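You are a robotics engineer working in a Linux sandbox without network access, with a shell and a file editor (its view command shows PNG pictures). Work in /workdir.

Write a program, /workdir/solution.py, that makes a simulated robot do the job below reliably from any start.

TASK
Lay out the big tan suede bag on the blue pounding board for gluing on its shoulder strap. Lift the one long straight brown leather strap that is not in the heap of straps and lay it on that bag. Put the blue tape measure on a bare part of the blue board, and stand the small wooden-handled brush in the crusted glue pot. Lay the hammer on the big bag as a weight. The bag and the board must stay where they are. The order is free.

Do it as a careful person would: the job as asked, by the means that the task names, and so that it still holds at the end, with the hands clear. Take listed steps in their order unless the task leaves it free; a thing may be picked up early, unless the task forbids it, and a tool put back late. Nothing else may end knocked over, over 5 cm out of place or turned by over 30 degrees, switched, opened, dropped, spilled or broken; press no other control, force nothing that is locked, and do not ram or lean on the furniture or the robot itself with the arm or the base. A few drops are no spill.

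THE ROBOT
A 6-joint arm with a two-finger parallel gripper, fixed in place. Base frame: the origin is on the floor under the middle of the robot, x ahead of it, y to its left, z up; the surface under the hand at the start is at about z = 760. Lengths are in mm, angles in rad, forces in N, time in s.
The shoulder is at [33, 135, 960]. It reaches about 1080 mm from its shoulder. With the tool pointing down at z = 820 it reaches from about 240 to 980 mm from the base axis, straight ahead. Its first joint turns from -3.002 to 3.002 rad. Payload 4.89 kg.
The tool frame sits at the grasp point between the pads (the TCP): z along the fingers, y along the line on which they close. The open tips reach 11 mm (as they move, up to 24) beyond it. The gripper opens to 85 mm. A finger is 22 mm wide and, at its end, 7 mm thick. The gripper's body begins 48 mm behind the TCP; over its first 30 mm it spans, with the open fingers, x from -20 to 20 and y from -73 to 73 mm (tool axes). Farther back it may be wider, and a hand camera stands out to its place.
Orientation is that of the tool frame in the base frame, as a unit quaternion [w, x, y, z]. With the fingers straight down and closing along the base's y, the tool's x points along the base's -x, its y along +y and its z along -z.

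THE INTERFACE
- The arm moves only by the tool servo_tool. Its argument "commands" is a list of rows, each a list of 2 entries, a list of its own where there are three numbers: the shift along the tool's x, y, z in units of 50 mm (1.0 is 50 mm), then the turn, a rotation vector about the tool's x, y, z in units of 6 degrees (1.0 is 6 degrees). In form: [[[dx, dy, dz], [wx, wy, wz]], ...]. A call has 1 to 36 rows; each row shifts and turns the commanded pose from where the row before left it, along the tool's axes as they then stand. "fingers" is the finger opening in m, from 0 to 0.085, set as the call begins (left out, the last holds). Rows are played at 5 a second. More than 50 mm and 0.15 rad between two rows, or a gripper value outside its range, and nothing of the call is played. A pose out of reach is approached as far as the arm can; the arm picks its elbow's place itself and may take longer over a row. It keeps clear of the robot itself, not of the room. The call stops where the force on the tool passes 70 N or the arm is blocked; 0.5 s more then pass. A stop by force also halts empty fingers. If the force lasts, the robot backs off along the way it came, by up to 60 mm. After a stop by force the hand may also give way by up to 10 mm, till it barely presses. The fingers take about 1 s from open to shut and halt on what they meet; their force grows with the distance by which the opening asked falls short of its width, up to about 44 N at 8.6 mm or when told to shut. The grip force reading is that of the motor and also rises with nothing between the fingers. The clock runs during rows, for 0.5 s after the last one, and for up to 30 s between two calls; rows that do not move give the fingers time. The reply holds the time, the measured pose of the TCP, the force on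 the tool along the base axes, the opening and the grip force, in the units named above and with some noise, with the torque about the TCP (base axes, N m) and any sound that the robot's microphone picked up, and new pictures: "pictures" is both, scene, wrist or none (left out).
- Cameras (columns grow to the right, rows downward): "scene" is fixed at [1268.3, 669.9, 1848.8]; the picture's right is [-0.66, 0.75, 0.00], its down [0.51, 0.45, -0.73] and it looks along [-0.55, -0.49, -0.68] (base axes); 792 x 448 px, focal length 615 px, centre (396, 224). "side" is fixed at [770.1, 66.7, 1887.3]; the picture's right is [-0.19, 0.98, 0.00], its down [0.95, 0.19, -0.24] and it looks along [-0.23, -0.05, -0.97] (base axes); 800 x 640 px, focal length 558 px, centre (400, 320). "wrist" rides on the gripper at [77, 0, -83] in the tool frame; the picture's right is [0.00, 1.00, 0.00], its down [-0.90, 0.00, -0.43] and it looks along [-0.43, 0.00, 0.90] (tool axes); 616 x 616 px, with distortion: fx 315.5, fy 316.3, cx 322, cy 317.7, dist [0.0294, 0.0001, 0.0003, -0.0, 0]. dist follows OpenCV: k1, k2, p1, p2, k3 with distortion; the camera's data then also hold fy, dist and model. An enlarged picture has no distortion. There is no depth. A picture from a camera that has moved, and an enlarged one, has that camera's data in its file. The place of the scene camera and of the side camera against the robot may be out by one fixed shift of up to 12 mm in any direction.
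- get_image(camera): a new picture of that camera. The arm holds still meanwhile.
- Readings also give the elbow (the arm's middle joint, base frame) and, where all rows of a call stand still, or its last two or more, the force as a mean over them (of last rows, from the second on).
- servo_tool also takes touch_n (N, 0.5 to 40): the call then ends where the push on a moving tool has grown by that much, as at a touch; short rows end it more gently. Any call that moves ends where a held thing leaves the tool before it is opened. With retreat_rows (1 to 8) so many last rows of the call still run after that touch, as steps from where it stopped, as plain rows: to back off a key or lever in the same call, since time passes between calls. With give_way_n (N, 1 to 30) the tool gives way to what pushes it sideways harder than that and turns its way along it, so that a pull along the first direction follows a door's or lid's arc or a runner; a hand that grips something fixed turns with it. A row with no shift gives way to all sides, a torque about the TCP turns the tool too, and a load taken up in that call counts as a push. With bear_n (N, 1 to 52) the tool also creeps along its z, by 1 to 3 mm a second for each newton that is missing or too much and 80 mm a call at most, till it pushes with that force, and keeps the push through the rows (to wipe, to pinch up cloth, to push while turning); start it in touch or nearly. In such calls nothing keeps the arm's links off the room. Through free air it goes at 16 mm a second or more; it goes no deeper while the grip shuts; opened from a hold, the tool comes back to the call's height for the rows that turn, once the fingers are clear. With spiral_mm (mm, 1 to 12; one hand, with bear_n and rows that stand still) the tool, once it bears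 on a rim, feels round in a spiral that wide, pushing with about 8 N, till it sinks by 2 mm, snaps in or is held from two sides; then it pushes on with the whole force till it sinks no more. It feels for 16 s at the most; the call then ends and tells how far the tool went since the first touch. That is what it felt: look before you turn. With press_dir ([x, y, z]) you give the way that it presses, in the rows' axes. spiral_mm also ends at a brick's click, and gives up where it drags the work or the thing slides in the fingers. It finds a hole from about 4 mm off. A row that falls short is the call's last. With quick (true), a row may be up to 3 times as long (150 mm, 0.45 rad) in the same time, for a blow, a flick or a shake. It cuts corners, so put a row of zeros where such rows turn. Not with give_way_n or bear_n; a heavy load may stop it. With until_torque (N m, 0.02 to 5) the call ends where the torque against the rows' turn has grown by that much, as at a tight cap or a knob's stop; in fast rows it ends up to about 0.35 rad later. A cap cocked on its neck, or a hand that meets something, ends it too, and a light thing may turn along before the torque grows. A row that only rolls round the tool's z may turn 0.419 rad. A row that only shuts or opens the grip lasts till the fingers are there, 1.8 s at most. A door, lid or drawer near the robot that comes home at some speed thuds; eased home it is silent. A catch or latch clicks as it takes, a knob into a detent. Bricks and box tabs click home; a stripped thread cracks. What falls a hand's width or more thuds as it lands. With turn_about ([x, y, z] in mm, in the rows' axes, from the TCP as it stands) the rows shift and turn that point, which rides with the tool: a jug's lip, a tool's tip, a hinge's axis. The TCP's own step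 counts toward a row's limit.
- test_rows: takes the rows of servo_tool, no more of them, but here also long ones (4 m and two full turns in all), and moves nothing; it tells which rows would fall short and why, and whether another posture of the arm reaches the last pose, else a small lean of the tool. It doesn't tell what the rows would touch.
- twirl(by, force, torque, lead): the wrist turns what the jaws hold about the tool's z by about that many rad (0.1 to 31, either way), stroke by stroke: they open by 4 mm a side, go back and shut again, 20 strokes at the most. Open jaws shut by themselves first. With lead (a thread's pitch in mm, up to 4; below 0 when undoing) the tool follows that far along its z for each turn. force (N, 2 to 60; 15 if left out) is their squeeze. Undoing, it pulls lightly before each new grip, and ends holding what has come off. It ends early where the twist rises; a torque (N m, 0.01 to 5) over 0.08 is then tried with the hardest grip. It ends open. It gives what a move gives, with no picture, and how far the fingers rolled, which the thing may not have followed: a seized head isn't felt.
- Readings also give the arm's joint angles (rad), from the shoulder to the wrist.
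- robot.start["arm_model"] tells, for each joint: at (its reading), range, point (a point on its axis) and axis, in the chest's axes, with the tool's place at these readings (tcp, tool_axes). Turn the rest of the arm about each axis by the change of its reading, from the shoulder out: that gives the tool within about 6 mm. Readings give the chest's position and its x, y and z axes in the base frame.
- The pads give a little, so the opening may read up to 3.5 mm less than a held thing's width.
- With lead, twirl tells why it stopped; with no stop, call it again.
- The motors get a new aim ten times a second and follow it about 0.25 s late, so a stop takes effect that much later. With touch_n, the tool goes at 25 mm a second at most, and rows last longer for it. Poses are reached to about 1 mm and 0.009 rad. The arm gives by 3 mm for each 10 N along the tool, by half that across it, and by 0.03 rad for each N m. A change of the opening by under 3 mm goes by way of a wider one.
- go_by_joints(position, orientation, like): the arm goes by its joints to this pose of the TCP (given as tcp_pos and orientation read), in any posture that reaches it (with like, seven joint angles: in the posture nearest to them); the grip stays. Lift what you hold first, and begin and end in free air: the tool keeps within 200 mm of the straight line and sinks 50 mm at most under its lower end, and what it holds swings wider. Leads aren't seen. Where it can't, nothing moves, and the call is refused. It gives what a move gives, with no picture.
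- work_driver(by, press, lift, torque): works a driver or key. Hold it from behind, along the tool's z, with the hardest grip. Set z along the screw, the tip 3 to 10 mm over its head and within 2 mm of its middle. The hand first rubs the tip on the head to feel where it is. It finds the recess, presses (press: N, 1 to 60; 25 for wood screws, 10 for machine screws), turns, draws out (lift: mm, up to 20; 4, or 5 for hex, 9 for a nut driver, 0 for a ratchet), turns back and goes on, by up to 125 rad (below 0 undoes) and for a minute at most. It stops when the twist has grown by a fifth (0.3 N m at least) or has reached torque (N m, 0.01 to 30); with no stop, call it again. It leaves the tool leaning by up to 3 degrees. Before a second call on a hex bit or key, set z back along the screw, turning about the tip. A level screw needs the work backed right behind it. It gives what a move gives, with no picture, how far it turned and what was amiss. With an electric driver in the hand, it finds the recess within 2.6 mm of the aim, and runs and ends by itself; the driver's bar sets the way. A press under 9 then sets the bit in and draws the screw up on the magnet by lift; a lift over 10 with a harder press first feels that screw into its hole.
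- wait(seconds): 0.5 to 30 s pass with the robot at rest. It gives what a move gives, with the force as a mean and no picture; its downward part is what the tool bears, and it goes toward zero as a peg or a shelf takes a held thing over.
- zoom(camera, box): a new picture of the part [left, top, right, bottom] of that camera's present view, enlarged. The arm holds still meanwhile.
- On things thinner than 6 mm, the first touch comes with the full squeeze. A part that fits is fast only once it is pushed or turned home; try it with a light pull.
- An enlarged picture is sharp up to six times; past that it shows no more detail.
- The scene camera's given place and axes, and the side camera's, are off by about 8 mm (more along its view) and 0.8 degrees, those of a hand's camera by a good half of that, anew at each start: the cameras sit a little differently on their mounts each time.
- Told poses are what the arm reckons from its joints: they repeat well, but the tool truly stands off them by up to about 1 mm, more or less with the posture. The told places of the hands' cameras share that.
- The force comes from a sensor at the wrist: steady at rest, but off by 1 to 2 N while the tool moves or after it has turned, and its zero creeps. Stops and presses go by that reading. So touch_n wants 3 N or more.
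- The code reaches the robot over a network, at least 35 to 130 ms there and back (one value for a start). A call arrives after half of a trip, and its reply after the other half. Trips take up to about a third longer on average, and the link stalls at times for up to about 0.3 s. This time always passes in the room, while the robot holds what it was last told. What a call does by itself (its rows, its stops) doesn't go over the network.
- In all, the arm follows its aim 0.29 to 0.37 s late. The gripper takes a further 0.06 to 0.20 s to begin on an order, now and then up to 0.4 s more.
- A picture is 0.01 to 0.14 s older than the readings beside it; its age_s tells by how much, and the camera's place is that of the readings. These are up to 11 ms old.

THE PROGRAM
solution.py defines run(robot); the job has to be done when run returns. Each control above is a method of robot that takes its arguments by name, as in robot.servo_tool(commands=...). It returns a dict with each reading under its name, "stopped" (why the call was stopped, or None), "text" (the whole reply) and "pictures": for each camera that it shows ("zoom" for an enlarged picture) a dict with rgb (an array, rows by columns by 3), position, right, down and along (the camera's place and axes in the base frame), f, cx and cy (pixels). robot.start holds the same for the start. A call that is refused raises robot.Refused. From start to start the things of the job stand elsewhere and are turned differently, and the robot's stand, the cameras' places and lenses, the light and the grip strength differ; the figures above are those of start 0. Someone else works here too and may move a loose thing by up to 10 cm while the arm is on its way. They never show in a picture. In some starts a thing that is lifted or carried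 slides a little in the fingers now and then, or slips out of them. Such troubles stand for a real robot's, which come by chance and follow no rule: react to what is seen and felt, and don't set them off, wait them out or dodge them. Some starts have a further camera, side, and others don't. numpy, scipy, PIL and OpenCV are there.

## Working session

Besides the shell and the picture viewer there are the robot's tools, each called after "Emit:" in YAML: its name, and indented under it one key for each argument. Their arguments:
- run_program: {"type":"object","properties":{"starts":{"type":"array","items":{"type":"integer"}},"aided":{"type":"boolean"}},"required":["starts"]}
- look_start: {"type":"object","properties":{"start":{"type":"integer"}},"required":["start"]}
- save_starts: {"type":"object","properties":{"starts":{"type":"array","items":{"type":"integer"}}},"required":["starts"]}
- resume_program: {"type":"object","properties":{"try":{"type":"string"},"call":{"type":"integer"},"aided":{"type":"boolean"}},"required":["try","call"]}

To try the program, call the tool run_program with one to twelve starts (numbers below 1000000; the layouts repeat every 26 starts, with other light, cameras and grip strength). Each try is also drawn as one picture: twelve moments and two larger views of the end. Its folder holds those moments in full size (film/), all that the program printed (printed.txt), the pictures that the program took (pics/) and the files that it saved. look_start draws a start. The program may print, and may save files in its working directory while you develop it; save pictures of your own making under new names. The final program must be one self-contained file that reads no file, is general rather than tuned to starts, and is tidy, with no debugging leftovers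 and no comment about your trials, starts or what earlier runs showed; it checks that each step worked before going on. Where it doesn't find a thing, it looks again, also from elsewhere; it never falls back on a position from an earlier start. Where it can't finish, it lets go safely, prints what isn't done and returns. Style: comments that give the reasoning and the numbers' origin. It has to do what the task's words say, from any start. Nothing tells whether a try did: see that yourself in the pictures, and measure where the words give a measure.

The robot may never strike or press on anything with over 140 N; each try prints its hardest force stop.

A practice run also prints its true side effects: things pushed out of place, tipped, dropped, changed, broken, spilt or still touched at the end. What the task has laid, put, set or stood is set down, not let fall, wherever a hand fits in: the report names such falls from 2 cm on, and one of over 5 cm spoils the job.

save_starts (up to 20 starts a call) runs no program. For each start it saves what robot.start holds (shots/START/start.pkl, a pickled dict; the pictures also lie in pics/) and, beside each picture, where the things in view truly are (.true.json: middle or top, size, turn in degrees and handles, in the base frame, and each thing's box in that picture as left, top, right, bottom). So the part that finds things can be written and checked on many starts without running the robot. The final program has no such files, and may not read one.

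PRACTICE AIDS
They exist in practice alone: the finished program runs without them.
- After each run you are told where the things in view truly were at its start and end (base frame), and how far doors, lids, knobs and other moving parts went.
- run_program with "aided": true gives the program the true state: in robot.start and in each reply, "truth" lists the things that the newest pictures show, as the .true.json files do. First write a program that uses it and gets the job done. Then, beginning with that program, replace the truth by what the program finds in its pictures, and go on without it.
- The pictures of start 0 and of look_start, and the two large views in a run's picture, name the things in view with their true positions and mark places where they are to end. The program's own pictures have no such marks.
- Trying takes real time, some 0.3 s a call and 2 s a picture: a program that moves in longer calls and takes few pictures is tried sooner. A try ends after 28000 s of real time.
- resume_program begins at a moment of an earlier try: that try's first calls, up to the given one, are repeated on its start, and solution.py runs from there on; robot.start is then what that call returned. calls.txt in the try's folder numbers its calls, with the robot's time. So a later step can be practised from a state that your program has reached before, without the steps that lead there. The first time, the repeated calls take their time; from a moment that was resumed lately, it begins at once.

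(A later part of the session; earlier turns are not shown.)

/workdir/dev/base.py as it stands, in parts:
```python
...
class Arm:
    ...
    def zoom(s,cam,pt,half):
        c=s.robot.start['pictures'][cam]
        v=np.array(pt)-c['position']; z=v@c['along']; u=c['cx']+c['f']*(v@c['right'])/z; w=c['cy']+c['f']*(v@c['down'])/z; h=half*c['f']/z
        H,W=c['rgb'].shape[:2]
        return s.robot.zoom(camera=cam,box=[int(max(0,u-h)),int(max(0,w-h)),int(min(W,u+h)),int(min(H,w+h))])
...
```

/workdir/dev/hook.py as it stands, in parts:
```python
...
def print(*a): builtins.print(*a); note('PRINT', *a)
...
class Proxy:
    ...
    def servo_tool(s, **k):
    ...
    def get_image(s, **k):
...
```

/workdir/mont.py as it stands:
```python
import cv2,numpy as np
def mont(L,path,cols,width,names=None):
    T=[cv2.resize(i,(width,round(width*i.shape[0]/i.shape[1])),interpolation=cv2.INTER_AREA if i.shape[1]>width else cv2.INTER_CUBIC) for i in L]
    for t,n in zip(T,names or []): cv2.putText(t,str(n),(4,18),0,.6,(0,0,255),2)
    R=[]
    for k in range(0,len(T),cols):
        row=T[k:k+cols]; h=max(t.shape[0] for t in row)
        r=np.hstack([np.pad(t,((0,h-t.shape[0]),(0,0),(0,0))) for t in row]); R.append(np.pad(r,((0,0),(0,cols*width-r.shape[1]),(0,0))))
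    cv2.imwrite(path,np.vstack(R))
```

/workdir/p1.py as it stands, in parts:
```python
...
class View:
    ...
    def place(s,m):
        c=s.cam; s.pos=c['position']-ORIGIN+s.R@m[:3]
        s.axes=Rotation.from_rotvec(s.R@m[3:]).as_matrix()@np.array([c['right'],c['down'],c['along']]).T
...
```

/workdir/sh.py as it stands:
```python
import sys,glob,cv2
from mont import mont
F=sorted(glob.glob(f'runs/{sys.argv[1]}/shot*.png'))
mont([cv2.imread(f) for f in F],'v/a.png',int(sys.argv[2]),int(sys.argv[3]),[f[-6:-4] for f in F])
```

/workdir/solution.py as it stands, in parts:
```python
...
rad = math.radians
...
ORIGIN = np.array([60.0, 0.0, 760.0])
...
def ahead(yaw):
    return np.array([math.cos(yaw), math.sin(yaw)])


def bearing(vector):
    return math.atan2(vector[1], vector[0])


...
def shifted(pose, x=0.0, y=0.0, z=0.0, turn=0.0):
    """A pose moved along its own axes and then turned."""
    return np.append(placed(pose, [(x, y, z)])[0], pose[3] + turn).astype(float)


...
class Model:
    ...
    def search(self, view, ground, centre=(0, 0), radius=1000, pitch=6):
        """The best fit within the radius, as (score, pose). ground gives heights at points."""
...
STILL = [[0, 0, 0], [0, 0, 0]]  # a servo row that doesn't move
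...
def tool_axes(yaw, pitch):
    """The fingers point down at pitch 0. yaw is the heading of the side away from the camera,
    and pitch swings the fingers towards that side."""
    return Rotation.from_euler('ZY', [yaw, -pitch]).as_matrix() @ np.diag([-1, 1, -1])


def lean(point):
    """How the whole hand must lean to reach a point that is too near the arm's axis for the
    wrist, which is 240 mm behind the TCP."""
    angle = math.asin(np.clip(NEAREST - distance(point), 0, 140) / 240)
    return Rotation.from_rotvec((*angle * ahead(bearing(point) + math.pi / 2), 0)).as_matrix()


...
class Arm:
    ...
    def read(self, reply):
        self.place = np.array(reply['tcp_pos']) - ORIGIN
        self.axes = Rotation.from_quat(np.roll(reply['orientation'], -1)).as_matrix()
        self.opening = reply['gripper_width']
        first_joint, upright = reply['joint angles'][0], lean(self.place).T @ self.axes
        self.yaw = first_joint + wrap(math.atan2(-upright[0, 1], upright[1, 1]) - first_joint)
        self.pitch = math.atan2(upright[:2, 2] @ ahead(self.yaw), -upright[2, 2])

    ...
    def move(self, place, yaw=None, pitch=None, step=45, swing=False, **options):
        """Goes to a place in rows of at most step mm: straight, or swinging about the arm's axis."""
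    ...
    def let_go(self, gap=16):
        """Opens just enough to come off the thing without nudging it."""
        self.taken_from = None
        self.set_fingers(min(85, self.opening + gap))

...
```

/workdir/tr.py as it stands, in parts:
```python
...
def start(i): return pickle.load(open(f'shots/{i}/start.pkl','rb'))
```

```bash
cd /workdir && cat dev/hook.py dev/inj0.py; for r in 273874 976626 581310; do echo == $r; awk 'NR>=100 && NR<=165' runs/044_start$r/calls.txt | awk '{printf "%s:%s%s ", $1,$2,($4=="get_image"?"P":"")}'; echo; done
```

```text
# ======================= development hook (never in the final file)
import pickle, json, builtins, time, os
_log = open('log.txt', 'w', buffering=1)
def note(*a): builtins.print(*a, file=_log)
def print(*a): builtins.print(*a); note('PRINT', *a)
TRUTH, REC, STATE = {}, [], dict(step='', n=0)
NAMES = dict(hammer="cobbler's hammer", tape='tape measure', brush='glue brush', pot='crusted glue pot', strap='long shoulder strap', bag='suede shoulder bag')
def _short(t): return (np.round(np.array(t['centre']) - ORIGIN).tolist(), t.get('yaw'), t.get('tilt'), t.get('lies_open'))
class Proxy:
    def __init__(s, robot):
        s.r = robot; s.start = robot.start; s.Refused = robot.Refused; s.take(robot.start); s.done = set(); s.held = 0
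    def take(s, r):
        for t in r.get('truth') or []: TRUTH[t['name']] = t
        return r
    def servo_tool(s, **k):
        STATE['n'] += 1; arm = STATE.get('arm')
        if arm is not None and arm.taken_from is not None and len(k['commands']) > 3 and 'touch_n' not in k:
            s.held += 1
            plan = INJECT.get(STATE['step'])
            if plan and STATE['step'] not in s.done and s.held == plan[0]:
                s.done.add(STATE['step']); n = max(1, int(len(k['commands']) * plan[1]))
                note('INJECT slip', STATE['step'])
                if n > 3: s.r.servo_tool(commands=k['commands'][:n - 3])
                s.r.servo_tool(commands=k['commands'][max(0, n - 3):n], fingers=min(0.085, (arm.opening + 25) / 1000))
                r = s.r.servo_tool(commands=[[[0, 0, 0], [0, 0, 0]]] * 4, fingers=0.0); r['stopped'] = 'the held thing left the tool'
                return r
        elif arm is not None and arm.taken_from is None: s.held = 0
        r = s.take(s.r.servo_tool(**k))
        note(f"  {STATE['n']} rows{len(k['commands'])}", np.round(np.array(r['tcp_pos']) - ORIGIN, 1), 'F', r['ft_force'], 'Tq', r['torque'], 'w', r['gripper_width'], 't', r['clock'],
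             {a: b for a, b in k.items() if a != 'commands'} or '', (r['stopped'] or '')[:90])
        return r
    def get_image(s, **k):
        STATE['n'] += 1; r = s.take(s.r.get_image(**k)); a = STATE['arm']
        c = dict(r['pictures']['wrist']); c.pop('rgb')
        c['png'] = cv2.imencode('.jpg', r['pictures']['wrist']['rgb'][:, :, ::-1], [cv2.IMWRITE_JPEG_QUALITY, 98, cv2.IMWRITE_JPEG_SAMPLING_FACTOR, cv2.IMWRITE_JPEG_SAMPLING_FACTOR_444])[1]
        import inspect
        tag = '/'.join(f.function for f in inspect.stack()[2:7][::-1] if f.function not in ('see_to', 'run', 'inner', '_run', 'look_down_on', '<module>'))
        REC.append(dict(tag=tag, n=STATE['n'], cam=c, p=a.place + ORIGIN, R=a.axes, w=a.opening, T=json.loads(json.dumps(TRUTH))))
        note('  pic', len(REC) - 1, tag, *([_short(TRUTH[NAMES[STATE['step']]])] if NAMES.get(STATE['step']) in TRUTH else []))
        return r
def _wrap(cls, name, show):
    f = getattr(cls, name)
    def inner(self, *a, **k):
        if name in ('hammer', 'tape', 'brush', 'strap'): STATE['step'] = name; note('STEP', name)
        t = time.process_time(); out = f(self, *a, **k); show(self, a, out, time.process_time() - t); return out
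    inner.__name__ = name; setattr(cls, name, inner)
def _rel(pose, t):
    y = rad(t['yaw']); d = pose[:2] - (np.array(t['centre']) - ORIGIN)[:2]
    return np.round([d @ ahead(y), d @ ahead(y + math.pi / 2), math.degrees(wrap(pose[3] - y))], 1)
_MODELS = {id(v): k for k, v in list(globals().items()) if isinstance(v, Model)}
def _search(self, a, out, t):
    n = _MODELS[id(self)]; tn = NAMES.get(n.lower().split('_')[0])
    if len(a) > 3 and out[1] is not None:
        note(f'   fit {n} r{a[3]} {out[0]:.2f}', np.round(out[1][:3], 1), round(math.degrees(out[1][3])), 'err', _rel(out[1], TRUTH[tn]) if 'yaw' in TRUTH.get(tn, {}) else '')
_wrap(Model, 'search', _search)
for _n in ('hammer', 'tape', 'brush', 'strap'): _wrap(Job, _n, lambda s, a, out, t: note('RESULT', out, f'cpu {t:.1f}'))
_wrap(Job, 'brush_grip', lambda s, a, out, t: note('   brush_grip', out[0], out[1] and np.round(out[1])))
_wrap(Job, 'bare_spot', lambda s, a, out, t: note('   bare_spot', out, s.layout.look_up(s.layout.in_bare, out)))
_wrap(Arm, 'move', lambda s, a, out, t: (not out and np.linalg.norm(s.place - np.array(a[0][:3])) > 5) and note('SHORT', np.round(s.place - np.array(a[0][:3]))))
_ho = brush_in
def brush_in(*a):
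    s = _ho(*a); note('   brush_in', round(float(s[0]), 2), 'tilt', round(math.degrees(math.asin(s[2][2]))), 'truth', TRUTH.get('glue brush', {}).get('tilt')); return s
_ts = trace_strap
def trace_strap(*a):
    l = _ts(*a); note('   trace', len(a[0]), 'views', round(lengths(l)[-1]), np.round(l[0][:2]), np.round(l[-1][:2])); return l
_init = Arm.__init__
def _arm(self, robot): _init(self, robot); STATE['arm'] = self
Arm.__init__ = _arm
_jinit = Job.__init__
def _job(self, robot): _jinit(self, robot); STATE['job'] = self
Job.__init__ = _job
_run = run
def run(robot):
    global INJECT
    INJECT = plan_injection(robot)
    try: _run(Proxy(robot))
    finally:
        a = STATE['arm']; j = STATE['job']
        pickle.dump(dict(rec=REC, mount=a.lens.mount, suede=a.lens.suede, bag=j.layout and j.layout.bag), open('rec2.pkl', 'wb'))
def plan_injection(robot): return {}
== 273874
100:174.0 101:176.8 102:177.9 103:178.0P 104:180.1 105:181.2 106:181.3P 107:184.5 108:185.6 109:185.7P 110:191.0 111:192.1 112:192.2P 113:194.2 114:195.3 115:195.5P 116:197.6 117:198.7 118:198.8P 119:200.8 120:201.9 121:202.0P 122:204.2 123:205.3 124:205.4P 125:207.0 126:208.1 127:208.2P 128:211.0 129:212.1 130:212.2P 131:214.8 132:215.9 133:216.0P 134:218.8 135:219.9 136:220.0P 137:222.7 138:223.8 139:224.0P 140:229.3 141:230.5 142:230.6P 143:235.7 144:237.0 145:238.1 146:238.2P 147:239.2 148:247.1 149:249.0 150:249.9 151:250.9 152:253.6 153:259.7 154:260.3 155:263.4 156:265.0 157:265.9 158:273.8 159:277.1 160:279.6 161:281.7 162:282.6 163:285.4 164:286.5 165:286.6P 
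== 976626
100:172.6 101:174.1 102:177.4 103:180.1 104:181.2 105:181.3P 106:183.4 107:184.5 108:184.6P 109:187.8 110:188.9 111:189.0P 112:193.6 113:194.7 114:194.8P 115:197.0 116:198.1 117:198.2P 118:200.2 119:201.3 120:201.4P 121:203.6 122:204.7 123:204.8P 124:206.8 125:207.9 126:208.0P 127:209.6 128:210.7 129:210.8P 130:213.6 131:214.7 132:214.8P 133:217.3 134:218.5 135:218.6P 136:221.3 137:222.4 138:222.5P 139:225.2 140:226.3 141:226.4P 142:228.0 143:229.1 144:229.2P 145:235.0 146:236.1 147:237.2 148:237.3P 149:238.4 150:246.3 151:248.3 152:249.3 153:250.2 154:252.1 155:258.2 156:261.1 157:262.0 158:269.9 159:278.4 160:280.1 161:282.2 162:283.1 163:286.0 164:287.1 165:287.2P 
== 581310
100:172.9 101:175.5 102:176.6 103:176.7P 104:178.7 105:179.8 106:179.9P 107:183.1 108:184.2 109:184.2P 110:189.4 111:190.5 112:190.6P 113:192.6 114:193.6 115:193.7P 116:195.8 117:196.9 118:197.0P 119:199.1 120:200.1 121:200.2P 122:202.4 123:203.4 124:203.5P 125:205.1 126:206.2 127:206.2P 128:208.8 129:209.9 130:209.9P 131:212.7 132:213.7 133:213.8P 134:216.5 135:217.6 136:217.7P 137:220.4 138:221.5 139:221.6P 140:227.3 141:228.4 142:228.5P 143:234.1 144:235.1 145:236.2 146:236.3P 147:237.3 148:245.2 149:247.2 150:248.1 151:249.0 152:251.4 153:253.5 154:255.2 155:257.2 156:258.1 157:260.4 158:261.4 159:261.5P 160:263.6 161:264.7 162:264.8P 163:267.0 164:268.1 165:268.2P 
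```

View /workdir/runs/044_start273874/film.png

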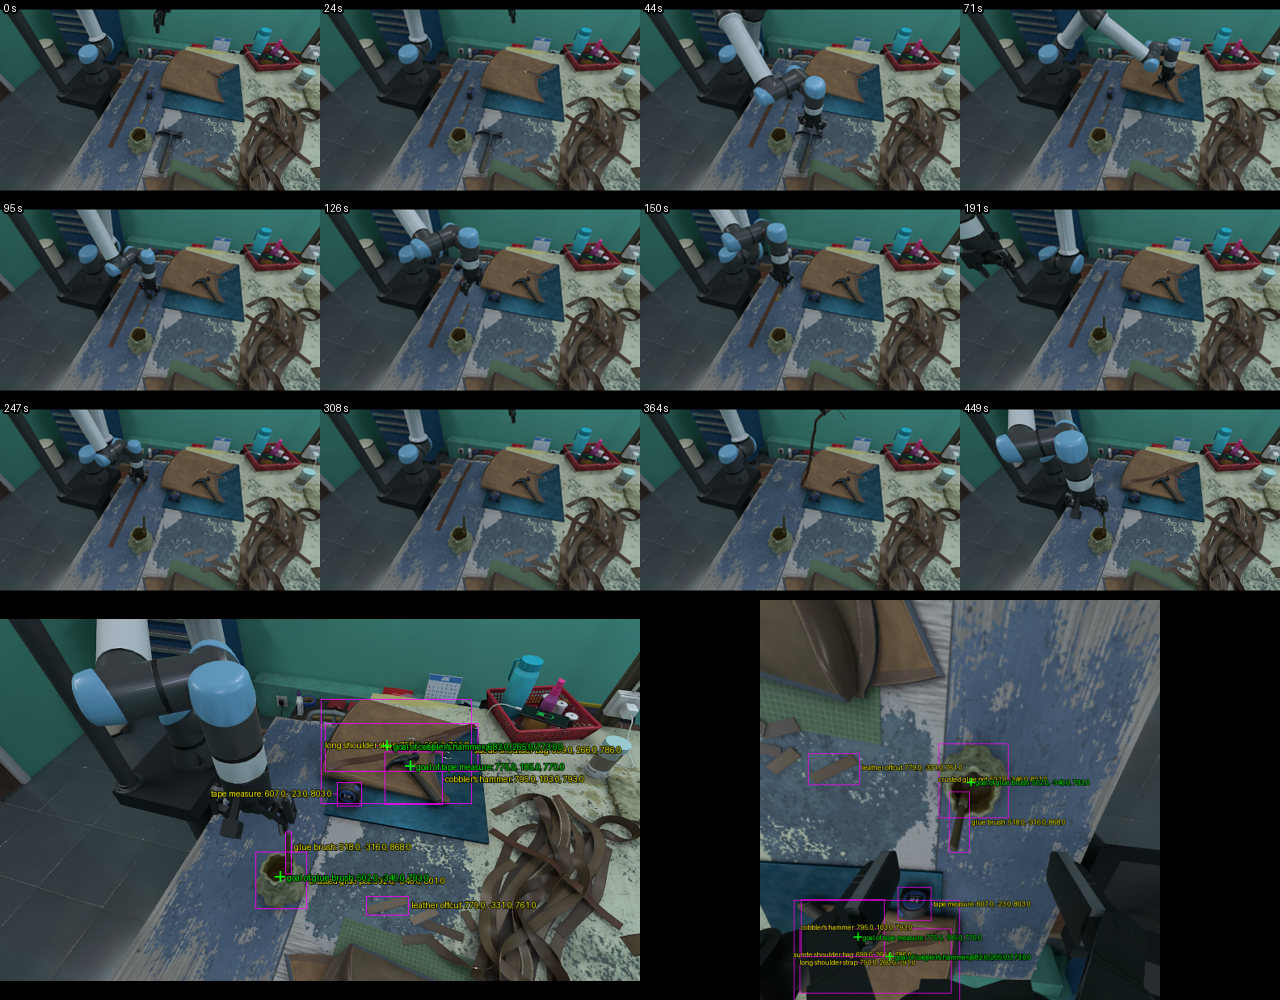

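```bash
cd /workdir && python - <<'E'
import glob
s='\n\n\n'.join(open(f).read() for f in sorted(glob.glob('src/*.py')))
s+='''
def show(tag,r):
    print(tag, np.round(np.array(r['tcp_pos'])-ORIGIN,1), 'F',r['ft_force'],'Tq',r['torque'],'w',r['gripper_width'],'g',r['grip_force'],'q',np.round(r['joint angles'],2), (r.get('stopped') or '')[:200])
def run(robot):
    show('start',robot.start); print(robot.start.get('text','')[:700])
    r=robot.servo_tool(commands=[STILL]*3,pictures='wrist'); show('rest',r)
    arm=Arm(robot); arm.read(r); print('yaw',np.degrees([arm.yaw,arm.pitch]).round(1))
    cv2.imwrite('shot00.png',r['pictures']['wrist']['rgb'][:,:,::-1])
'''
open('solution.py','w').write(s)
E
```

```text
(no output)
```

Emit:
resume_program:
  try: "044_start273874"
  call: 153

```text
start 273874: the program ran to its end; ended at 260 s after 1 calls; force stops 1, the hardest at 70 N; side effects: strap is still touched; picture: runs/045_start273874/film.png
truly, at the start (base frame, mm): long shoulder strap middle [350.0, -101.0, 761.0], its own corners [[329.0, 219.0, 761.0], [345.0, -421.0, 761.0], [371.0, -420.0, 761.0], [355.0, 219.0, 761.0]], 100% lying open; suede shoulder bag middle [704.0, 262.0, 788.0]; tape measure middle [450.0, -20.0, 793.0], turned -90.0 degrees; pounding board top [775.0, 185.0, 770.0], turned -87.0 degrees; glue brush middle [460.0, -163.0, 763.0], turned -90.0 degrees; crusted glue pot middle [500.0, -350.0, 801.0], turned -90.0 degrees; cobbler's hammer middle [635.0, -358.0, 774.0], turned -90.0 degrees
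truly, at the end (base frame, mm): long shoulder strap middle [349.0, -100.0, 762.0], its own corners [[327.0, 216.0, 761.0], [345.0, -418.0, 761.0], [371.0, -418.0, 761.0], [353.0, 216.0, 761.0]], 100% lying open; suede shoulder bag middle [704.0, 263.0, 786.0]; tape measure middle [607.0, -23.0, 803.0], turned -1.0 degrees; pounding board top [775.0, 185.0, 770.0], turned -87.0 degrees; glue brush middle [518.0, -316.0, 868.0], turned -118.0 degrees; crusted glue pot middle [502.0, -346.0, 801.0], turned -90.0 degrees; cobbler's hammer middle [795.0, 97.0, 793.0], turned -55.0 degrees; blue pounding board middle [775.0, 185.0, 765.0], turned -87.0 degrees
start [285.1  53.2  24.2] F [3.0, 0.6, 10.0] Tq [-0.24, 0.0, 0.02] w 4.4 g 3.9 q [-0.3  -0.    0.    2.73  2.73  1.57 -1.88] 
clock: 259.7
tcp_pos: [345.1, 53.2, 784.2]
orientation: [-0.001, 0.713, -0.701, -0.001]
ft_force: [3.0, 0.6, 10.0]
mean force: [0.07, 1.21, 7.17]
torque: [-0.24, 0.0, 0.02]
gripper_width: 4.4
grip_force: 3.9
joint angles: [-0.297, -0.002, 0.0, 2.728, 2.726, 1.569, -1.885]
elbow: [62.2, 7.1, 1385.0]
joints allow a turn about the tool's z of: [4.887, -1.047]
chest position: [-0.1, -0.1, 960.0]
chest axes: [[1.0, 0.0, 0.0001], [0.0, 1.0, 0.0], [-0.0001, 0.0, 1.0]]
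rest [285.4  53.3  25.4] F [2.6, 0.3, 0.8] Tq [-0.07, 0.29, -0.06] w 4.4 g 4.0 q [-0.3  -0.01  0.    2.73  2.72  1.57 -1.88] stopped in row 1: the force on the tool passed its limit at 70 N (the readings are from after the stop); the commanded pose is now the measured one
yaw [91.   0.1]
```

Emit:
resume_program:
  try: "044_start976626"
  call: 156

```text
start 976626: the program ran to its end; ended at 262 s after 1 calls; force stops 0; side effects: strap is still touched; picture: runs/046_start976626/film.png
truly, at the start (base frame, mm): long shoulder strap middle [248.0, 318.0, 761.0], its own corners [[7.0, 529.0, 761.0], [470.0, 87.0, 761.0], [488.0, 106.0, 761.0], [25.0, 548.0, 761.0]], 100% lying open; suede shoulder bag middle [241.0, 825.0, 788.0]; tape measure middle [111.0, 539.0, 793.0], turned -90.0 degrees; pounding board top [346.0, 820.0, 770.0], turned -42.0 degrees; glue brush middle [519.0, 189.0, 763.0], turned 42.0 degrees; crusted glue pot middle [656.0, 72.0, 801.0], turned 141.0 degrees; cobbler's hammer middle [631.0, 338.0, 774.0], turned -45.0 degrees
truly, at the end (base frame, mm): long shoulder strap middle [242.0, 323.0, 923.0], its own corners [[102.0, 441.0, 965.0], [382.0, 172.0, 761.0], [400.0, 191.0, 761.0], [120.0, 460.0, 966.0]], 69% lying open; suede shoulder bag middle [241.0, 825.0, 786.0]; tape measure middle [376.0, 557.0, 803.0], turned -137.0 degrees; pounding board top [346.0, 820.0, 770.0], turned -42.0 degrees; glue brush middle [643.0, 114.0, 868.0], turned -73.0 degrees; crusted glue pot middle [653.0, 82.0, 801.0], turned 142.0 degrees; cobbler's hammer middle [419.0, 774.0, 793.0], turned -11.0 degrees
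start [131.2 369.7 318.2] F [0.6, -0.3, -1.0] Tq [0.01, 0.1, -0.03] w 3.9 g 5.5 q [ 0.88 -0.29  0.    1.98  1.69  1.57 -1.5 ] 
clock: 261.1
tcp_pos: [191.2, 369.7, 1078.2]
orientation: [0.0, 0.928, -0.373, 0.0]
ft_force: [0.6, -0.3, -1.0]
torque: [0.01, 0.1, -0.03]
gripper_width: 3.9
grip_force: 5.5
joint angles: [0.881, -0.286, 0.0, 1.979, 1.691, 1.571, -1.496]
elbow: [-22.0, -88.2, 1367.9]
out of reach, approached as far as the arm can: row 11 (row 11: the arm would meet the robot's body; short by 14.0 mm and 0.0 rad)
joints allow a turn about the tool's z of: [4.538, -1.571]
chest position: [0.1, 0.2, 960.1]
chest axes: [[1.0, 0.0, 0.0], [0.0, 1.0, 0.0], [0.0, 0.0, 1.0]]
rest [131.4 369.7 318.2] F [0.1, 0.2, -1.4] Tq [-0.05, 0.04, -0.02] w 3.9 g 4.8 q [ 0.88 -0.29  0.    1.98  1.69  1.57 -1.5 ] 
yaw [136.2   0. ]
```

```bash
cd /workdir && python - <<'E'
import glob
s='\n\n\n'.join(open(f).read() for f in sorted(glob.glob('src/*.py')))
s+='''
import re
def run(robot):
    arm=Arm(robot); first=True
    for z in (220,320,440,585):
        out=[]
        for b in range(-75,106,15):
            yaw=rad(b); pts=[(*450*ahead(bearing(arm.place)),440,bearing(arm.place)),(*550*ahead((yaw+bearing(arm.place))/2),440,(yaw+bearing(arm.place))/2)]
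            R=list(range(560,199,-15)); pts+=[(*r*ahead(yaw),z,yaw) for r in R]
            rows,last,axes=[],arm.place,arm.axes
            for p in pts:
                point=np.array(p[:3]); turned=lean(point)@tool_axes(p[3],0)
                rows.append([((point-last)@axes/50).tolist(),(Rotation.from_matrix(axes.T@turned).as_rotvec()/rad(6)).tolist()]); last,axes=point,turned
            t=robot.test_rows(commands=rows)['text']
            m=re.search(r'row (\\d+)',t)
            if m and first: print(t[:500]); first=False
            out.append(f"{b}:{(R[int(m.group(1))-3] if int(m.group(1))>2 else 'x') if m and 'short' in t else '-'}{'B' if 'body' in t else ''}")
        print(z,' '.join(out))
'''
open('solution.py','w').write(s)
E
for f in runs/*/log.txt; do awk -v f=$f '/^STEP/{s=$2} s=="strap" && /fingers.: 0.0}/{print f, $0}' $f; done | sed 's/runs.//; s/.log.txt//' | cut -c1-130 | tail -50
```

```text
013_start130   141 rows3 [287.8 103.1  23.7] F [-0.3, 0.5, 2.8] Tq [-0.08, 0.07, -0.04] w 21.5 t 240.5 {'fingers': 0.0} 
013_start130   153 rows3 [290.  103.5  24.2] F [1.3, 0.6, -0.5] Tq [-0.08, 0.2, 0.0] w 3.5 t 263.1 {'fingers': 0.0} 
013_start137   108 rows3 [231.2 277.5  24.9] F [0.3, 1.0, 2.8] Tq [-0.07, -0.01, -0.02] w 4.8 t 203.0 {'fingers': 0.0} 
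014_start131   239 rows3 [337.4 103.1  24.6] F [-1.2, 0.7, 0.3] Tq [-0.11, -0.18, -0.02] w 5.5 t 402.8 {'fingers': 0.0} 
014_start132   181 rows3 [337.2 101.2  24.4] F [0.4, 0.4, -0.3] Tq [-0.06, 0.06, -0.01] w 5.3 t 315.5 {'fingers': 0.0} 
014_start133   181 rows3 [336.3  99.8  24.8] F [0.2, 0.2, 2.4] Tq [0.01, 0.0, -0.05] w 3.6 t 338.7 {'fingers': 0.0} 
014_start134   601 rows3 [3.359e+02 3.000e-01 2.670e+01] F [1.1, -0.3, 6.9] Tq [0.1, 0.08, -0.01] w 4.0 t 987.4 {'fingers': 0.0} 
014_start135   568 rows3 [337.7 302.   24.7] F [-0.1, 0.2, 1.3] Tq [-0.02, 0.03, -0.02] w 7.3 t 853.9 {'fingers': 0.0} 
014_start135   582 rows3 [335.7 302.1  25. ] F [0.2, 0.3, -0.2] Tq [-0.08, 0.02, -0.04] w 3.9 t 886.2 {'fingers': 0.0} 
014_start138   187 rows3 [285.9 190.9  24.4] F [-0.2, -0.2, -0.9] Tq [0.02, -0.02, -0.01] w 3.6 t 327.9 {'fingers': 0.0} 
014_start139   257 rows3 [286.7 154.9  24.6] F [0.0, 0.4, -0.7] Tq [-0.07, 0.0, -0.02] w 6.4 t 440.0 {'fingers': 0.0} 
020_start140   120 rows3 [336.3 199.4  28.2] F [-3.0, 0.2, 12.4] Tq [0.0, -0.1, -0.01] w 6.4 t 214.2 {'fingers': 0.0} 
020_start141   385 rows3 [337.2 100.6  25.4] F [0.8, 0.0, 2.3] Tq [0.02, 0.05, -0.02] w 4.1 t 601.5 {'fingers': 0.0} 
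020_start142   423 rows3 [287.7  54.7  26.4] F [2.2, -0.5, 1.9] Tq [0.04, 0.21, -0.02] w 3.1 t 632.4 {'fingers': 0.0} 
020_start143   371 rows3 [337.  104.4  26.4] F [-1.3, -0.3, 2.2] Tq [-0.01, -0.04, -0.01] w 3.5 t 556.5 {'fingers': 0.0} 
020_start144   453 rows3 [ 90.7 411.1  24.6] F [0.1, -0.5, 0.3] Tq [0.07, -0.02, -0.01] w 3.3 t 613.5 {'fingers': 0.0} 
020_start145   360 rows3 [336.  104.5  24.7] F [-0.6, -0.3, 0.1] Tq [0.04, -0.04, -0.01] w 4.4 t 523.4 {'fingers': 0.0} 
020_start146   408 rows3 [289.5  52.5  24.2] F [0.0, -0.3, 0.2] Tq [0.03, 0.03, -0.02] w 3.6 t 649.0 {'fingers': 0.0} 
020_start147   454 rows3 [336.8 150.6  25.7] F [0.0, 0.0, 2.1] Tq [0.02, -0.06, -0.02] w 3.1 t 686.3 {'fingers': 0.0} 
020_start148   394 rows3 [336.6   3.   24.9] F [0.3, -0.7, 0.0] Tq [0.1, 0.05, -0.03] w 4.3 t 653.6 {'fingers': 0.0} 
020_start149   171 rows3 [335.7 -96.7  24.3] F [0.4, -0.2, -0.1] Tq [0.01, 0.04, -0.01] w 3.5 t 299.9 {'fingers': 0.0} 
020_start150   381 rows3 [336.  103.4  24.3] F [-0.4, -0.2, 2.3] Tq [0.05, -0.03, -0.04] w 3.7 t 612.7 {'fingers': 0.0} 
020_start151   381 rows3 [335.8 102.3  24.3] F [0.1, -0.3, 0.1] Tq [0.04, -0.01, -0.02] w 3.2 t 575.5 {'fingers': 0.0} 
023_start152   188 rows3 [324.6 -91.   24.1] F [0.1, -0.7, -0.8] Tq [0.07, 0.02, -0.03] w 3.1 t 328.0 {'fingers': 0.0} 
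023_start155   208 rows3 [286.8 104.6  25. ] F [-0.3, 0.1, 0.2] Tq [-0.03, -0.03, -0.02] w 3.6 t 364.0 {'fingers': 0.0} 
023_start161   190 rows3 [336.6 303.4  25. ] F [0.0, -0.4, 0.4] Tq [0.05, -0.01, -0.01] w 5.9 t 335.9 {'fingers': 0.0} 
023_start162   218 rows3 [335.7 136.4  24.4] F [-0.8, 0.0, -0.1] Tq [-0.02, -0.12, 0.0] w 3.6 t 395.7 {'fingers': 0.0} 
023_start165   202 rows3 [288.5 152.6  24.5] F [-0.6, 0.1, 0.1] Tq [-0.01, -0.08, 0.0] w 3.6 t 337.9 {'fingers': 0.0} 
025_start156   155 rows3 [286.5 100.8  24.6] F [0.1, 0.6, 0.5] Tq [-0.11, 0.01, -0.01] w 4.8 t 278.6 {'fingers': 0.0} 
025_start163   182 rows3 [309.8 264.5  24.7] F [0.7, -0.6, 2.3] Tq [0.11, 0.1, -0.02] w 4.8 t 315.4 {'fingers': 0.0} 
025_start168   155 rows3 [288.2  34.9  24.8] F [0.7, -0.1, -0.3] Tq [0.0, 0.1, 0.0] w 5.1 t 259.8 {'fingers': 0.0} 
025_start174   185 rows3 [336.5   3.   24.6] F [0.4, -0.4, 0.4] Tq [0.05, 0.06, 0.0] w 4.2 t 316.4 {'fingers': 0.0} 
025_start180   155 rows3 [345.3 150.9  24.6] F [-0.2, -0.3, -0.3] Tq [0.02, -0.04, -0.01] w 4.1 t 264.7 {'fingers': 0.0} 
025_start187   157 rows3 [334.2 305.   24.8] F [0.2, -0.1, 0.3] Tq [0.0, 0.05, -0.02] w 3.3 t 289.8 {'fingers': 0.0} 
025_start188   186 rows3 [338.5 154.6  26. ] F [-2.2, -1.1, 12.3] Tq [0.02, 0.05, -0.02] w 3.2 t 327.4 {'fingers': 0.0} 
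033_start189   155 rows3 [234.5 298.1  25. ] F [0.3, -0.2, 0.0] Tq [0.01, 0.03, -0.01] w 3.5 t 274.9 {'fingers': 0.0} 
033_start204   175 rows3 [326.  -95.7  23.9] F [0.6, -0.1, 0.0] Tq [0.01, 0.09, 0.0] w 3.9 t 308.6 {'fingers': 0.0} 
033_start206   175 rows3 [343.4 133.6  25.6] F [0.3, 0.0, 3.2] Tq [0.07, 0.01, -0.03] w 3.3 t 304.6 {'fingers': 0.0} 
033_start208   156 rows3 [289.1 104.9  24.8] F [-0.2, 0.1, 0.2] Tq [0.01, -0.02, 0.0] w 5.6 t 275.5 {'fingers': 0.0} 
033_start212   157 rows3 [337.4   2.6  24.4] F [0.1, -0.5, -0.3] Tq [0.04, 0.0, -0.02] w 3.6 t 274.3 {'fingers': 0.0} 
033_start213   157 rows3 [338.  303.2  24.8] F [0.5, 0.2, -0.1] Tq [-0.05, 0.07, -0.01] w 4.1 t 284.3 {'fingers': 0.0} 
033_start214   185 rows3 [338.2 150.7  25.6] F [0.5, 0.0, 0.4] Tq [0.01, 0.06, -0.02] w 0.0 t 327.9 {'fingers': 0.0} 
033_start214   226 rows3 [338.3 150.9  25.9] F [0.4, -0.4, 2.6] Tq [0.13, -0.06, -0.02] w 3.3 t 385.8 {'fingers': 0.0} 
033_start220   175 rows3 [288.3  51.7  25. ] F [0.0, 0.0, 0.0] Tq [-0.01, 0.01, -0.02] w 4.5 t 289.3 {'fingers': 0.0} 
033_start226   203 rows3 [333.4   1.   24.9] F [0.3, -0.1, 2.1] Tq [0.01, 0.02, -0.01] w 3.6 t 350.4 {'fingers': 0.0} 
033_start230   155 rows3 [ 327.3 -100.2   24.6] F [-0.4, 0.0, -0.1] Tq [-0.01, -0.05, -0.01] w 3.9 t 273.1 {'fingers': 0.0} 
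033_start233   175 rows3 [285.3 100.5  24.4] F [0.6, 0.0, -0.1] Tq [0.0, 0.09, -0.02] w 3.6 t 309.4 {'fingers': 0.0} 
033_start256   155 rows3 [326.1 -92.9  24.5] F [-0.4, 0.6, -0.2] Tq [-0.06, -0.07, 0.0] w 5.5 t 279.2 {'fingers': 0.0} 
036_start52004   221 rows3 [337.2   2.4  25.5] F [0.6, -0.7, 3.0] Tq [0.12, -0.04, -0.02] w 3.7 t 374.0 {'fingers': 0.0} 
036_start795998   153 rows3 [286.1 203.7  24.7] F [0.1, -0.7, -0.3] Tq [0.08, 0.02, -0.01] w 3.2 t 248.8 {'fingers': 0.0} 
```

Emit:
resume_program:
  try: "044_start976626"
  call: 3

```text
start 976626: the program ran to its end; ended at 10 s after 52 calls; force stops 0; side effects: none; picture: runs/047_start976626/film.png
truly, at the start (base frame, mm): long shoulder strap middle [248.0, 318.0, 761.0], its own corners [[7.0, 529.0, 761.0], [470.0, 87.0, 761.0], [488.0, 106.0, 761.0], [25.0, 548.0, 761.0]], 100% lying open; suede shoulder bag middle [241.0, 825.0, 788.0]; tape measure middle [111.0, 539.0, 793.0], turned -90.0 degrees; pounding board top [346.0, 820.0, 770.0], turned -42.0 degrees; glue brush middle [519.0, 189.0, 763.0], turned 42.0 degrees; crusted glue pot middle [656.0, 72.0, 801.0], turned 141.0 degrees; cobbler's hammer middle [631.0, 338.0, 774.0], turned -45.0 degrees
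truly, at the end (base frame, mm): long shoulder strap middle [248.0, 318.0, 761.0], its own corners [[7.0, 529.0, 761.0], [470.0, 87.0, 761.0], [488.0, 106.0, 761.0], [25.0, 548.0, 761.0]], 100% lying open; suede shoulder bag middle [241.0, 825.0, 788.0]; tape measure middle [111.0, 539.0, 793.0], turned -90.0 degrees; pounding board top [346.0, 820.0, 770.0], turned -42.0 degrees; glue brush middle [519.0, 189.0, 763.0], turned 42.0 degrees; crusted glue pot middle [656.0, 72.0, 801.0], turned 141.0 degrees; cobbler's hammer middle [631.0, 338.0, 774.0], turned -45.0 degrees
would fall short: row 18, 19, 20, 21, 22, 23, 24, 25, 26, 27 (row 18: the arm would meet the robot's body; short by 13.0 mm and 0.0 rad; no clear posture reaches the last pose from here; it does with the tool turned by [-0.227, 0.122, 0.0] rad about the base axes)
220 -75:- -60:- -45:- -30:- -15:- 0:- 15:- 30:- 45:- 60:335B 75:365B 90:365B 105:395B
320 -75:- -60:- -45:- -30:- -15:- 0:- 15:- 30:- 45:- 60:365B 75:380B 90:380B 105:410B
440 -75:395B -60:230B -45:- -30:- -15:- 0:- 15:- 30:- 45:- 60:365B 75:380B 90:380B 105:410B
585 -75:470B -60:365B -45:- -30:- -15:- 0:- 15:- 30:- 45:- 60:- 75:320B 90:320B 105:350B
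```

```bash
cd /workdir && sed -i 's/for z in (220,320,440,585):/for z in (30,120,220,320,440,585):/; s/for b in range(-75,106,15):/for b in (42,45,48,51,54,57,60,66,75,90):/' solution.py; for r in 362209 456613 435764; do echo == $r; awk 'NR>=32 && NR<=125{d=$2-p; p=$2; printf "%s:%.1f%s ", $1,d,($4=="get_image"?"P":"")}' runs/044_start$r/calls.txt; echo; done
```

```text
== 362209
32:45.1 33:1.1 34:0.1P 35:1.1 36:5.3 37:2.1 38:0.9 39:0.9 40:1.9 41:1.9 42:1.7 43:1.3 44:0.9 45:2.5 46:1.1 47:0.1P 48:1.7 49:1.1 50:0.1P 51:2.5 52:1.3 53:1.1 54:0.1P 55:1.1 56:5.3 57:2.1 58:0.9 59:0.9 60:1.9 61:1.9 62:3.5 63:1.7 64:1.3 65:0.9 66:2.6 67:1.1 68:0.1P 69:3.8 70:1.2 71:0.1P 72:1.8 73:1.1 74:0.1P 75:3.1 76:1.3 77:1.1 78:0.1P 79:1.1 80:5.3 81:2.1 82:0.9 83:0.9 84:1.9 85:2.0 86:1.7 87:1.3 88:1.0 89:3.2 90:1.2 91:0.1P 92:1.5 93:1.1 94:0.1P 95:3.2 96:1.3 97:1.1 98:0.1P 99:1.1 100:5.3 101:2.0 102:0.9 103:0.9 104:1.9 105:1.9 106:3.3 107:1.1 108:6.0 109:1.7 110:1.9 111:2.3 112:1.2 113:0.1P 114:4.0 115:1.1 116:0.1P 117:2.7 118:1.3 119:1.1 120:0.1P 121:1.0 122:5.7 123:1.1 124:1.0 125:1.9 
== 456613
32:47.6 33:1.2 34:0.1P 35:1.1 36:5.3 37:2.0 38:0.9 39:1.0 40:1.9 41:2.3 42:1.8 43:1.3 44:0.9 45:2.6 46:1.1 47:0.1P 48:1.8 49:1.1 50:0.1P 51:2.5 52:1.4 53:1.1 54:0.1P 55:1.1 56:5.4 57:1.9 58:0.9 59:1.0 60:1.9 61:2.0 62:1.7 63:1.3 64:1.0 65:2.5 66:1.2 67:0.0P 68:1.8 69:1.1 70:0.1P 71:2.3 72:1.4 73:1.1 74:0.1P 75:1.1 76:5.4 77:2.1 78:0.9 79:0.9 80:2.0 81:1.9 82:4.6 83:1.1 84:6.2 85:1.7 86:2.2 87:2.3 88:1.1 89:0.1P 90:4.6 91:1.2 92:0.1P 93:2.9 94:1.4 95:1.1 96:0.1P 97:1.1 98:5.8 99:0.9 100:0.9 101:2.2 102:1.9 103:6.4 104:1.1 105:5.9 106:1.8 107:1.9 108:1.1 109:1.2 110:0.1P 111:4.0 112:1.2 113:0.1P 114:3.3 115:1.1 116:0.1P 117:5.7 118:1.4 119:1.1 120:0.1P 121:1.2 122:5.3 123:2.1 124:0.9 125:1.0 
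== 435764
32:47.4 33:1.1 34:0.1P 35:1.1 36:5.3 37:2.2 38:0.9 39:0.9 40:2.1 41:2.2 42:1.8 43:1.3 44:0.9 45:2.3 46:1.2 47:0.1P 48:1.6 49:1.2 50:0.1P 51:2.3 52:1.3 53:1.2 54:0.1P 55:1.1 56:5.3 57:2.2 58:0.9 59:0.9 60:2.0 61:1.9 62:4.3 63:1.2 64:6.0 65:1.5 66:1.9 67:2.3 68:1.2 69:0.1P 70:4.1 71:1.2 72:0.1P 73:2.8 74:1.3 75:1.1 76:0.1P 77:1.2 78:5.7 79:1.1 80:0.9 81:2.0 82:1.9 83:2.5 84:1.2 85:5.9 86:1.7 87:1.9 88:1.2 89:1.1 90:0.1P 91:4.6 92:1.1 93:0.1P 94:4.2 95:1.1 96:0.1P 97:5.6 98:1.3 99:1.2 100:0.1P 101:1.1 102:5.3 103:2.0 104:0.9 105:1.0 106:1.7 107:2.3 108:6.9 109:1.1 110:0.1P 111:3.5 112:1.0 113:1.1 114:4.4 115:1.0 116:2.3 117:1.4 118:1.8 119:1.5 120:3.3 121:3.1 122:1.2 123:0.1P 124:2.1 125:1.1 
```

Emit:
resume_program:
  try: "044_start976626"
  call: 3

```text
start 976626: the program ran to its end; ended at 10 s after 60 calls; force stops 0; side effects: none; picture: runs/048_start976626/film.png
truly, at the start (base frame, mm): long shoulder strap middle [248.0, 318.0, 761.0], its own corners [[7.0, 529.0, 761.0], [470.0, 87.0, 761.0], [488.0, 106.0, 761.0], [25.0, 548.0, 761.0]], 100% lying open; suede shoulder bag middle [241.0, 825.0, 788.0]; tape measure middle [111.0, 539.0, 793.0], turned -90.0 degrees; pounding board top [346.0, 820.0, 770.0], turned -42.0 degrees; glue brush middle [519.0, 189.0, 763.0], turned 42.0 degrees; crusted glue pot middle [656.0, 72.0, 801.0], turned 141.0 degrees; cobbler's hammer middle [631.0, 338.0, 774.0], turned -45.0 degrees
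truly, at the end (base frame, mm): long shoulder strap middle [248.0, 318.0, 761.0], its own corners [[7.0, 529.0, 761.0], [470.0, 87.0, 761.0], [488.0, 106.0, 761.0], [25.0, 548.0, 761.0]], 100% lying open; suede shoulder bag middle [241.0, 825.0, 788.0]; tape measure middle [111.0, 539.0, 793.0], turned -90.0 degrees; pounding board top [346.0, 820.0, 770.0], turned -42.0 degrees; glue brush middle [519.0, 189.0, 763.0], turned 42.0 degrees; crusted glue pot middle [656.0, 72.0, 801.0], turned 141.0 degrees; cobbler's hammer middle [631.0, 338.0, 774.0], turned -45.0 degrees
30 42:- 45:- 48:- 51:- 54:- 57:- 60:- 66:- 75:- 90:-
would fall short: row 21, 22, 23, 24, 25, 26, 27 (row 21: the arm would meet the robot's body; short by 11.0 mm and 0.0 rad; no clear posture reaches the last pose from here; it does with the tool turned by [-0.244, -0.087, 0.07] rad about the base axes)
120 42:- 45:- 48:- 51:- 54:- 57:- 60:- 66:290B 75:305B 90:305B
220 42:- 45:- 48:- 51:- 54:- 57:320B 60:335B 66:350B 75:365B 90:365B
320 42:- 45:- 48:- 51:- 54:- 57:350B 60:365B 66:380B 75:380B 90:380B
440 42:- 45:- 48:- 51:- 54:- 57:335B 60:365B 66:380B 75:380B 90:380B
585 42:- 45:- 48:- 51:- 54:- 57:- 60:- 66:305B 75:320B 90:320B
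```

```bash
cd /workdir && awk 'NR>=180{d=$2-p; p=$2; printf "%s:%.1f%s ", $1,d,($4=="get_image"?"P":"")}' runs/044_start456613/calls.txt; echo; ls runs/044_start456613/film; cat dev/p_film.py dev/p_rep.py | head -60
```

```text
180:306.5 181:1.1 182:0.1P 183:6.3 184:1.2 185:1.1 186:0.1P 187:1.1 188:7.9 189:1.9 190:1.0 191:0.9 192:2.6 193:1.6 194:4.7 195:3.5 196:2.0 197:1.9 198:2.2 199:2.3 200:3.2 201:2.3 202:1.3 203:1.5 204:1.9 205:1.4 206:1.7 207:3.8 208:1.1 209:0.1P 210:2.2 211:1.1 212:0.1P 213:2.0 214:1.1 215:0.1P 216:2.3 217:1.1 218:0.1P 219:1.9 220:1.1 221:0.2P 222:2.6 223:1.1 224:0.1P 225:2.8 226:1.1 227:0.1P 228:2.8 229:1.1 230:0.1P 231:2.6 232:1.2 233:0.1P 234:4.0 235:1.1 236:0.2P 237:1.8 238:1.2 239:0.1P 240:3.5 241:1.2 242:0.1P 243:2.0 244:1.1 245:0.1P 246:3.3 247:1.1 248:0.1P 
00_0s.png
01_24s.png
02_48s.png
03_73s.png
04_97s.png
05_116s.png
06_152s.png
07_184s.png
08_231s.png
09_291s.png
10_344s.png
11_418s.png
def run(robot):
    job=setup(robot); arm=job.arm; long=475; arm.taken_from=np.append(arm.place,arm.yaw)
    tail=shifted(BAGPOSE,*STRAP_TAIL)
    def pic(tag):
        shot(robot,shifted(tail,120,z=250),half=380)
        r=robot.get_image(camera='wrist'); s={t['name']:t for t in r['truth']}.get('long shoulder strap',{})
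        c=[v for k,v in s.items() if 'corner' in k]
        if c:
            c=np.array(c[0])-ORIGIN; d=c[:,:2]-tail[:2]
            print(tag,np.c_[d@ahead(tail[3]),d@ahead(tail[3]+math.pi/2),c[:,2]].round().astype(int).tolist())
    pic('hang')
    for way,z in ((10,long+45),(70,long+40),(130,long+35),(180,long-15),(235,long-70),(long-120,220),(long-30,120)):
        arm.move(shifted(tail,way,z=z),step=18); pic((way,z))
def run(robot):
    job=setup(robot); arm=job.arm; long=475; arm.taken_from=np.append(arm.place,arm.yaw)
    tail=shifted(BAGPOSE,*STRAP_TAIL)
    for dz,dy in CASES:
        for way,z in ((10,long+45+dz),(130,long+35+dz),(235,long-70+dz/2),(long-120,220),(long-30,120),(long-3,75)):
            arm.move(shifted(tail,way,dy*(way<200),z=z),step=18)
        shot(robot,shifted(tail,200,z=80),half=260)
        arm.move(shifted(tail,235,z=long-50),step=30)
        arm.move(shifted(tail,130,z=long+110),step=25)
        arm.move(shifted(tail,10,z=long+110),step=20); arm.rest(6)
CASES=[(0,0),(15,0),(30,0),(15,-12),(15,12),(0,12),(-20,0),(-20,-12),(-20,12),(-35,0),(-35,-12),(-35,12)]
```

```bash
cd /workdir && python - <<'E'
import glob
s='\n\n\n'.join(open(f).read() for f in sorted(glob.glob('src/*.py')))
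s+='''
N=[0]
def shot(robot,point,half=330):
    c=robot.get_image(camera='scene'); T={t['name']:t for t in c.get('truth') or []}; c=c['pictures']['scene']
    d=np.array(point[:3])+ORIGIN-c['position']; z=d@c['along']; u=c['cx']+c['f']*(d@c['right'])/z; v=c['cy']+c['f']*(d@c['down'])/z; h=half*c['f']/z
    im=robot.zoom(camera='scene',box=[int(max(0,u-h)),int(max(0,v-h)),int(min(791,u+h)),int(min(447,v+h))])['pictures']['zoom']['rgb']
    cv2.imwrite(f'shot{N[0]:02d}.png',im[:,:,::-1]); N[0]+=1
    return T
def run(robot):
    arm=Arm(robot); long=475; arm.taken_from=np.append(arm.place,arm.yaw)
    tail=shifted(np.array((*arm.place[:2],0,arm.yaw)),-10); print('tail',tail.round(2),arm.opening)
    def pic(tag):
        s=shot(robot,shifted(tail,280,z=150),half=400).get('long shoulder strap',{})
        c=[v for k,v in s.items() if 'corner' in k]
        if c:
            c=np.array(c[0])-ORIGIN; d=c[:,:2]-tail[:2]
            print(tag,round(arm.place[2]),np.c_[d@ahead(tail[3]),d@ahead(tail[3]+math.pi/2),c[:,2]].round().astype(int).tolist())
    pic('hang')
    for way, z in ((10, long + 20), (130, long + 10), (235, long - 82), (long - 120, 220),(long - 30, 120), (long - 3, 75)):
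        arm.move(shifted(tail, way, z=z), step=18); pic((way,z))
    arm.move(shifted(tail, long, z=25), step=5, touch_n=3); pic('down')
    arm.let_go(42); pic('open')
    arm.move(shifted(tail, long - 60, z=arm.place[2] + 100)); pic('up')
'''
open('solution.py','w').write(s)
E
```

```text
(no output)
```

Emit:
resume_program:
  try: "044_start456613"
  call: 196
  aided: true

```text
start 456613: the program ran to its end; ended at 364 s after 29 calls; force stops 0; side effects: none; picture: runs/049_start456613/film.png
truly, at the start (base frame, mm): long shoulder strap middle [400.0, -51.0, 761.0], its own corners [[379.0, 269.0, 761.0], [395.0, -371.0, 761.0], [421.0, -370.0, 761.0], [405.0, 269.0, 761.0]], 100% lying open; suede shoulder bag middle [754.0, 312.0, 788.0]; tape measure middle [294.0, 113.0, 793.0], turned 58.0 degrees; pounding board top [825.0, 235.0, 770.0], turned -87.0 degrees; glue brush middle [527.0, -167.0, 763.0], turned 124.0 degrees; crusted glue pot middle [476.0, -441.0, 801.0], turned 34.0 degrees; cobbler's hammer middle [685.0, -308.0, 774.0], turned -90.0 degrees
truly, at the end (base frame, mm): long shoulder strap middle [789.0, 352.0, 797.0], its own corners [[1030.0, 552.0, 761.0], [529.0, 179.0, 848.0], [542.0, 158.0, 840.0], [1046.0, 532.0, 761.0]], 100% lying open; suede shoulder bag middle [754.0, 312.0, 786.0]; tape measure middle [655.0, 25.0, 803.0], turned 0.0 degrees; pounding board top [825.0, 235.0, 770.0], turned -87.0 degrees; glue brush middle [501.0, -406.0, 868.0], turned -127.0 degrees; crusted glue pot middle [481.0, -432.0, 801.0], turned 32.0 degrees; cobbler's hammer middle [846.0, 148.0, 793.0], turned -57.0 degrees; front D-ring middle [819.0, 354.0, 781.0], turned 74.0 degrees; back D-ring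 middle [955.0, 314.0, 772.0], turned -106.0 degrees; blue pounding board middle [825.0, 235.0, 765.0], turned -87.0 degrees; phone plug middle [1179.0, 578.0, 840.0], turned -108.0 degrees; black earbud case middle [1187.0, 531.0, 777.0], turned -66.0 degrees; marking chalk middle [1172.0, 583.0, 768.0], turned -65.0 degrees; teal flask middle [1169.0, 656.0, 875.0], turned -90.0 degrees; flask lid middle [1162.0, 670.0, 933.0], turned -90.0 degrees; black phone middle [1260.0, 551.0, 840.0], turned -108.0 degrees
tail [471.8  113.4    0.     0.64] 1.6
hang 585 [[94, 32, 571], [105, 122, 567], [-92, 67, 136], [-56, -16, 466]]
(10, 495) 495 [[86, 26, 479], [90, 127, 469], [-57, 79, 44], [-47, -14, 395]]
(130, 485) 484 [[209, 20, 471], [251, 109, 459], [63, 109, 39], [70, -7, 373]]
(235, 393) 393 [[298, 8, 375], [342, 118, 370], [16, 135, 5], [8, 110, 1]]
(355, 220) 220 [[426, 10, 203], [463, 100, 156], [-26, 120, 1], [-31, 94, 1]]
(445, 120) 120 [[526, 11, 102], [551, 101, 62], [27, 74, 94], [24, 49, 86]]
(472, 75) 76 [[540, 22, 63], [567, 125, 84], [43, 61, 90], [39, 37, 82]]
down 64 [[524, 13, 42], [523, 141, 40], [42, 57, 90], [40, 32, 81]]
open 64 [[648, 58, 1], [644, 80, 15], [38, 56, 89], [35, 32, 81]]
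up 164 [[663, 26, 1], [662, 52, 1], [37, 54, 88], [35, 30, 80]]
```

```bash
cd /workdir && python sh.py 049_start456613 5 330
```

```text
(no output)
```

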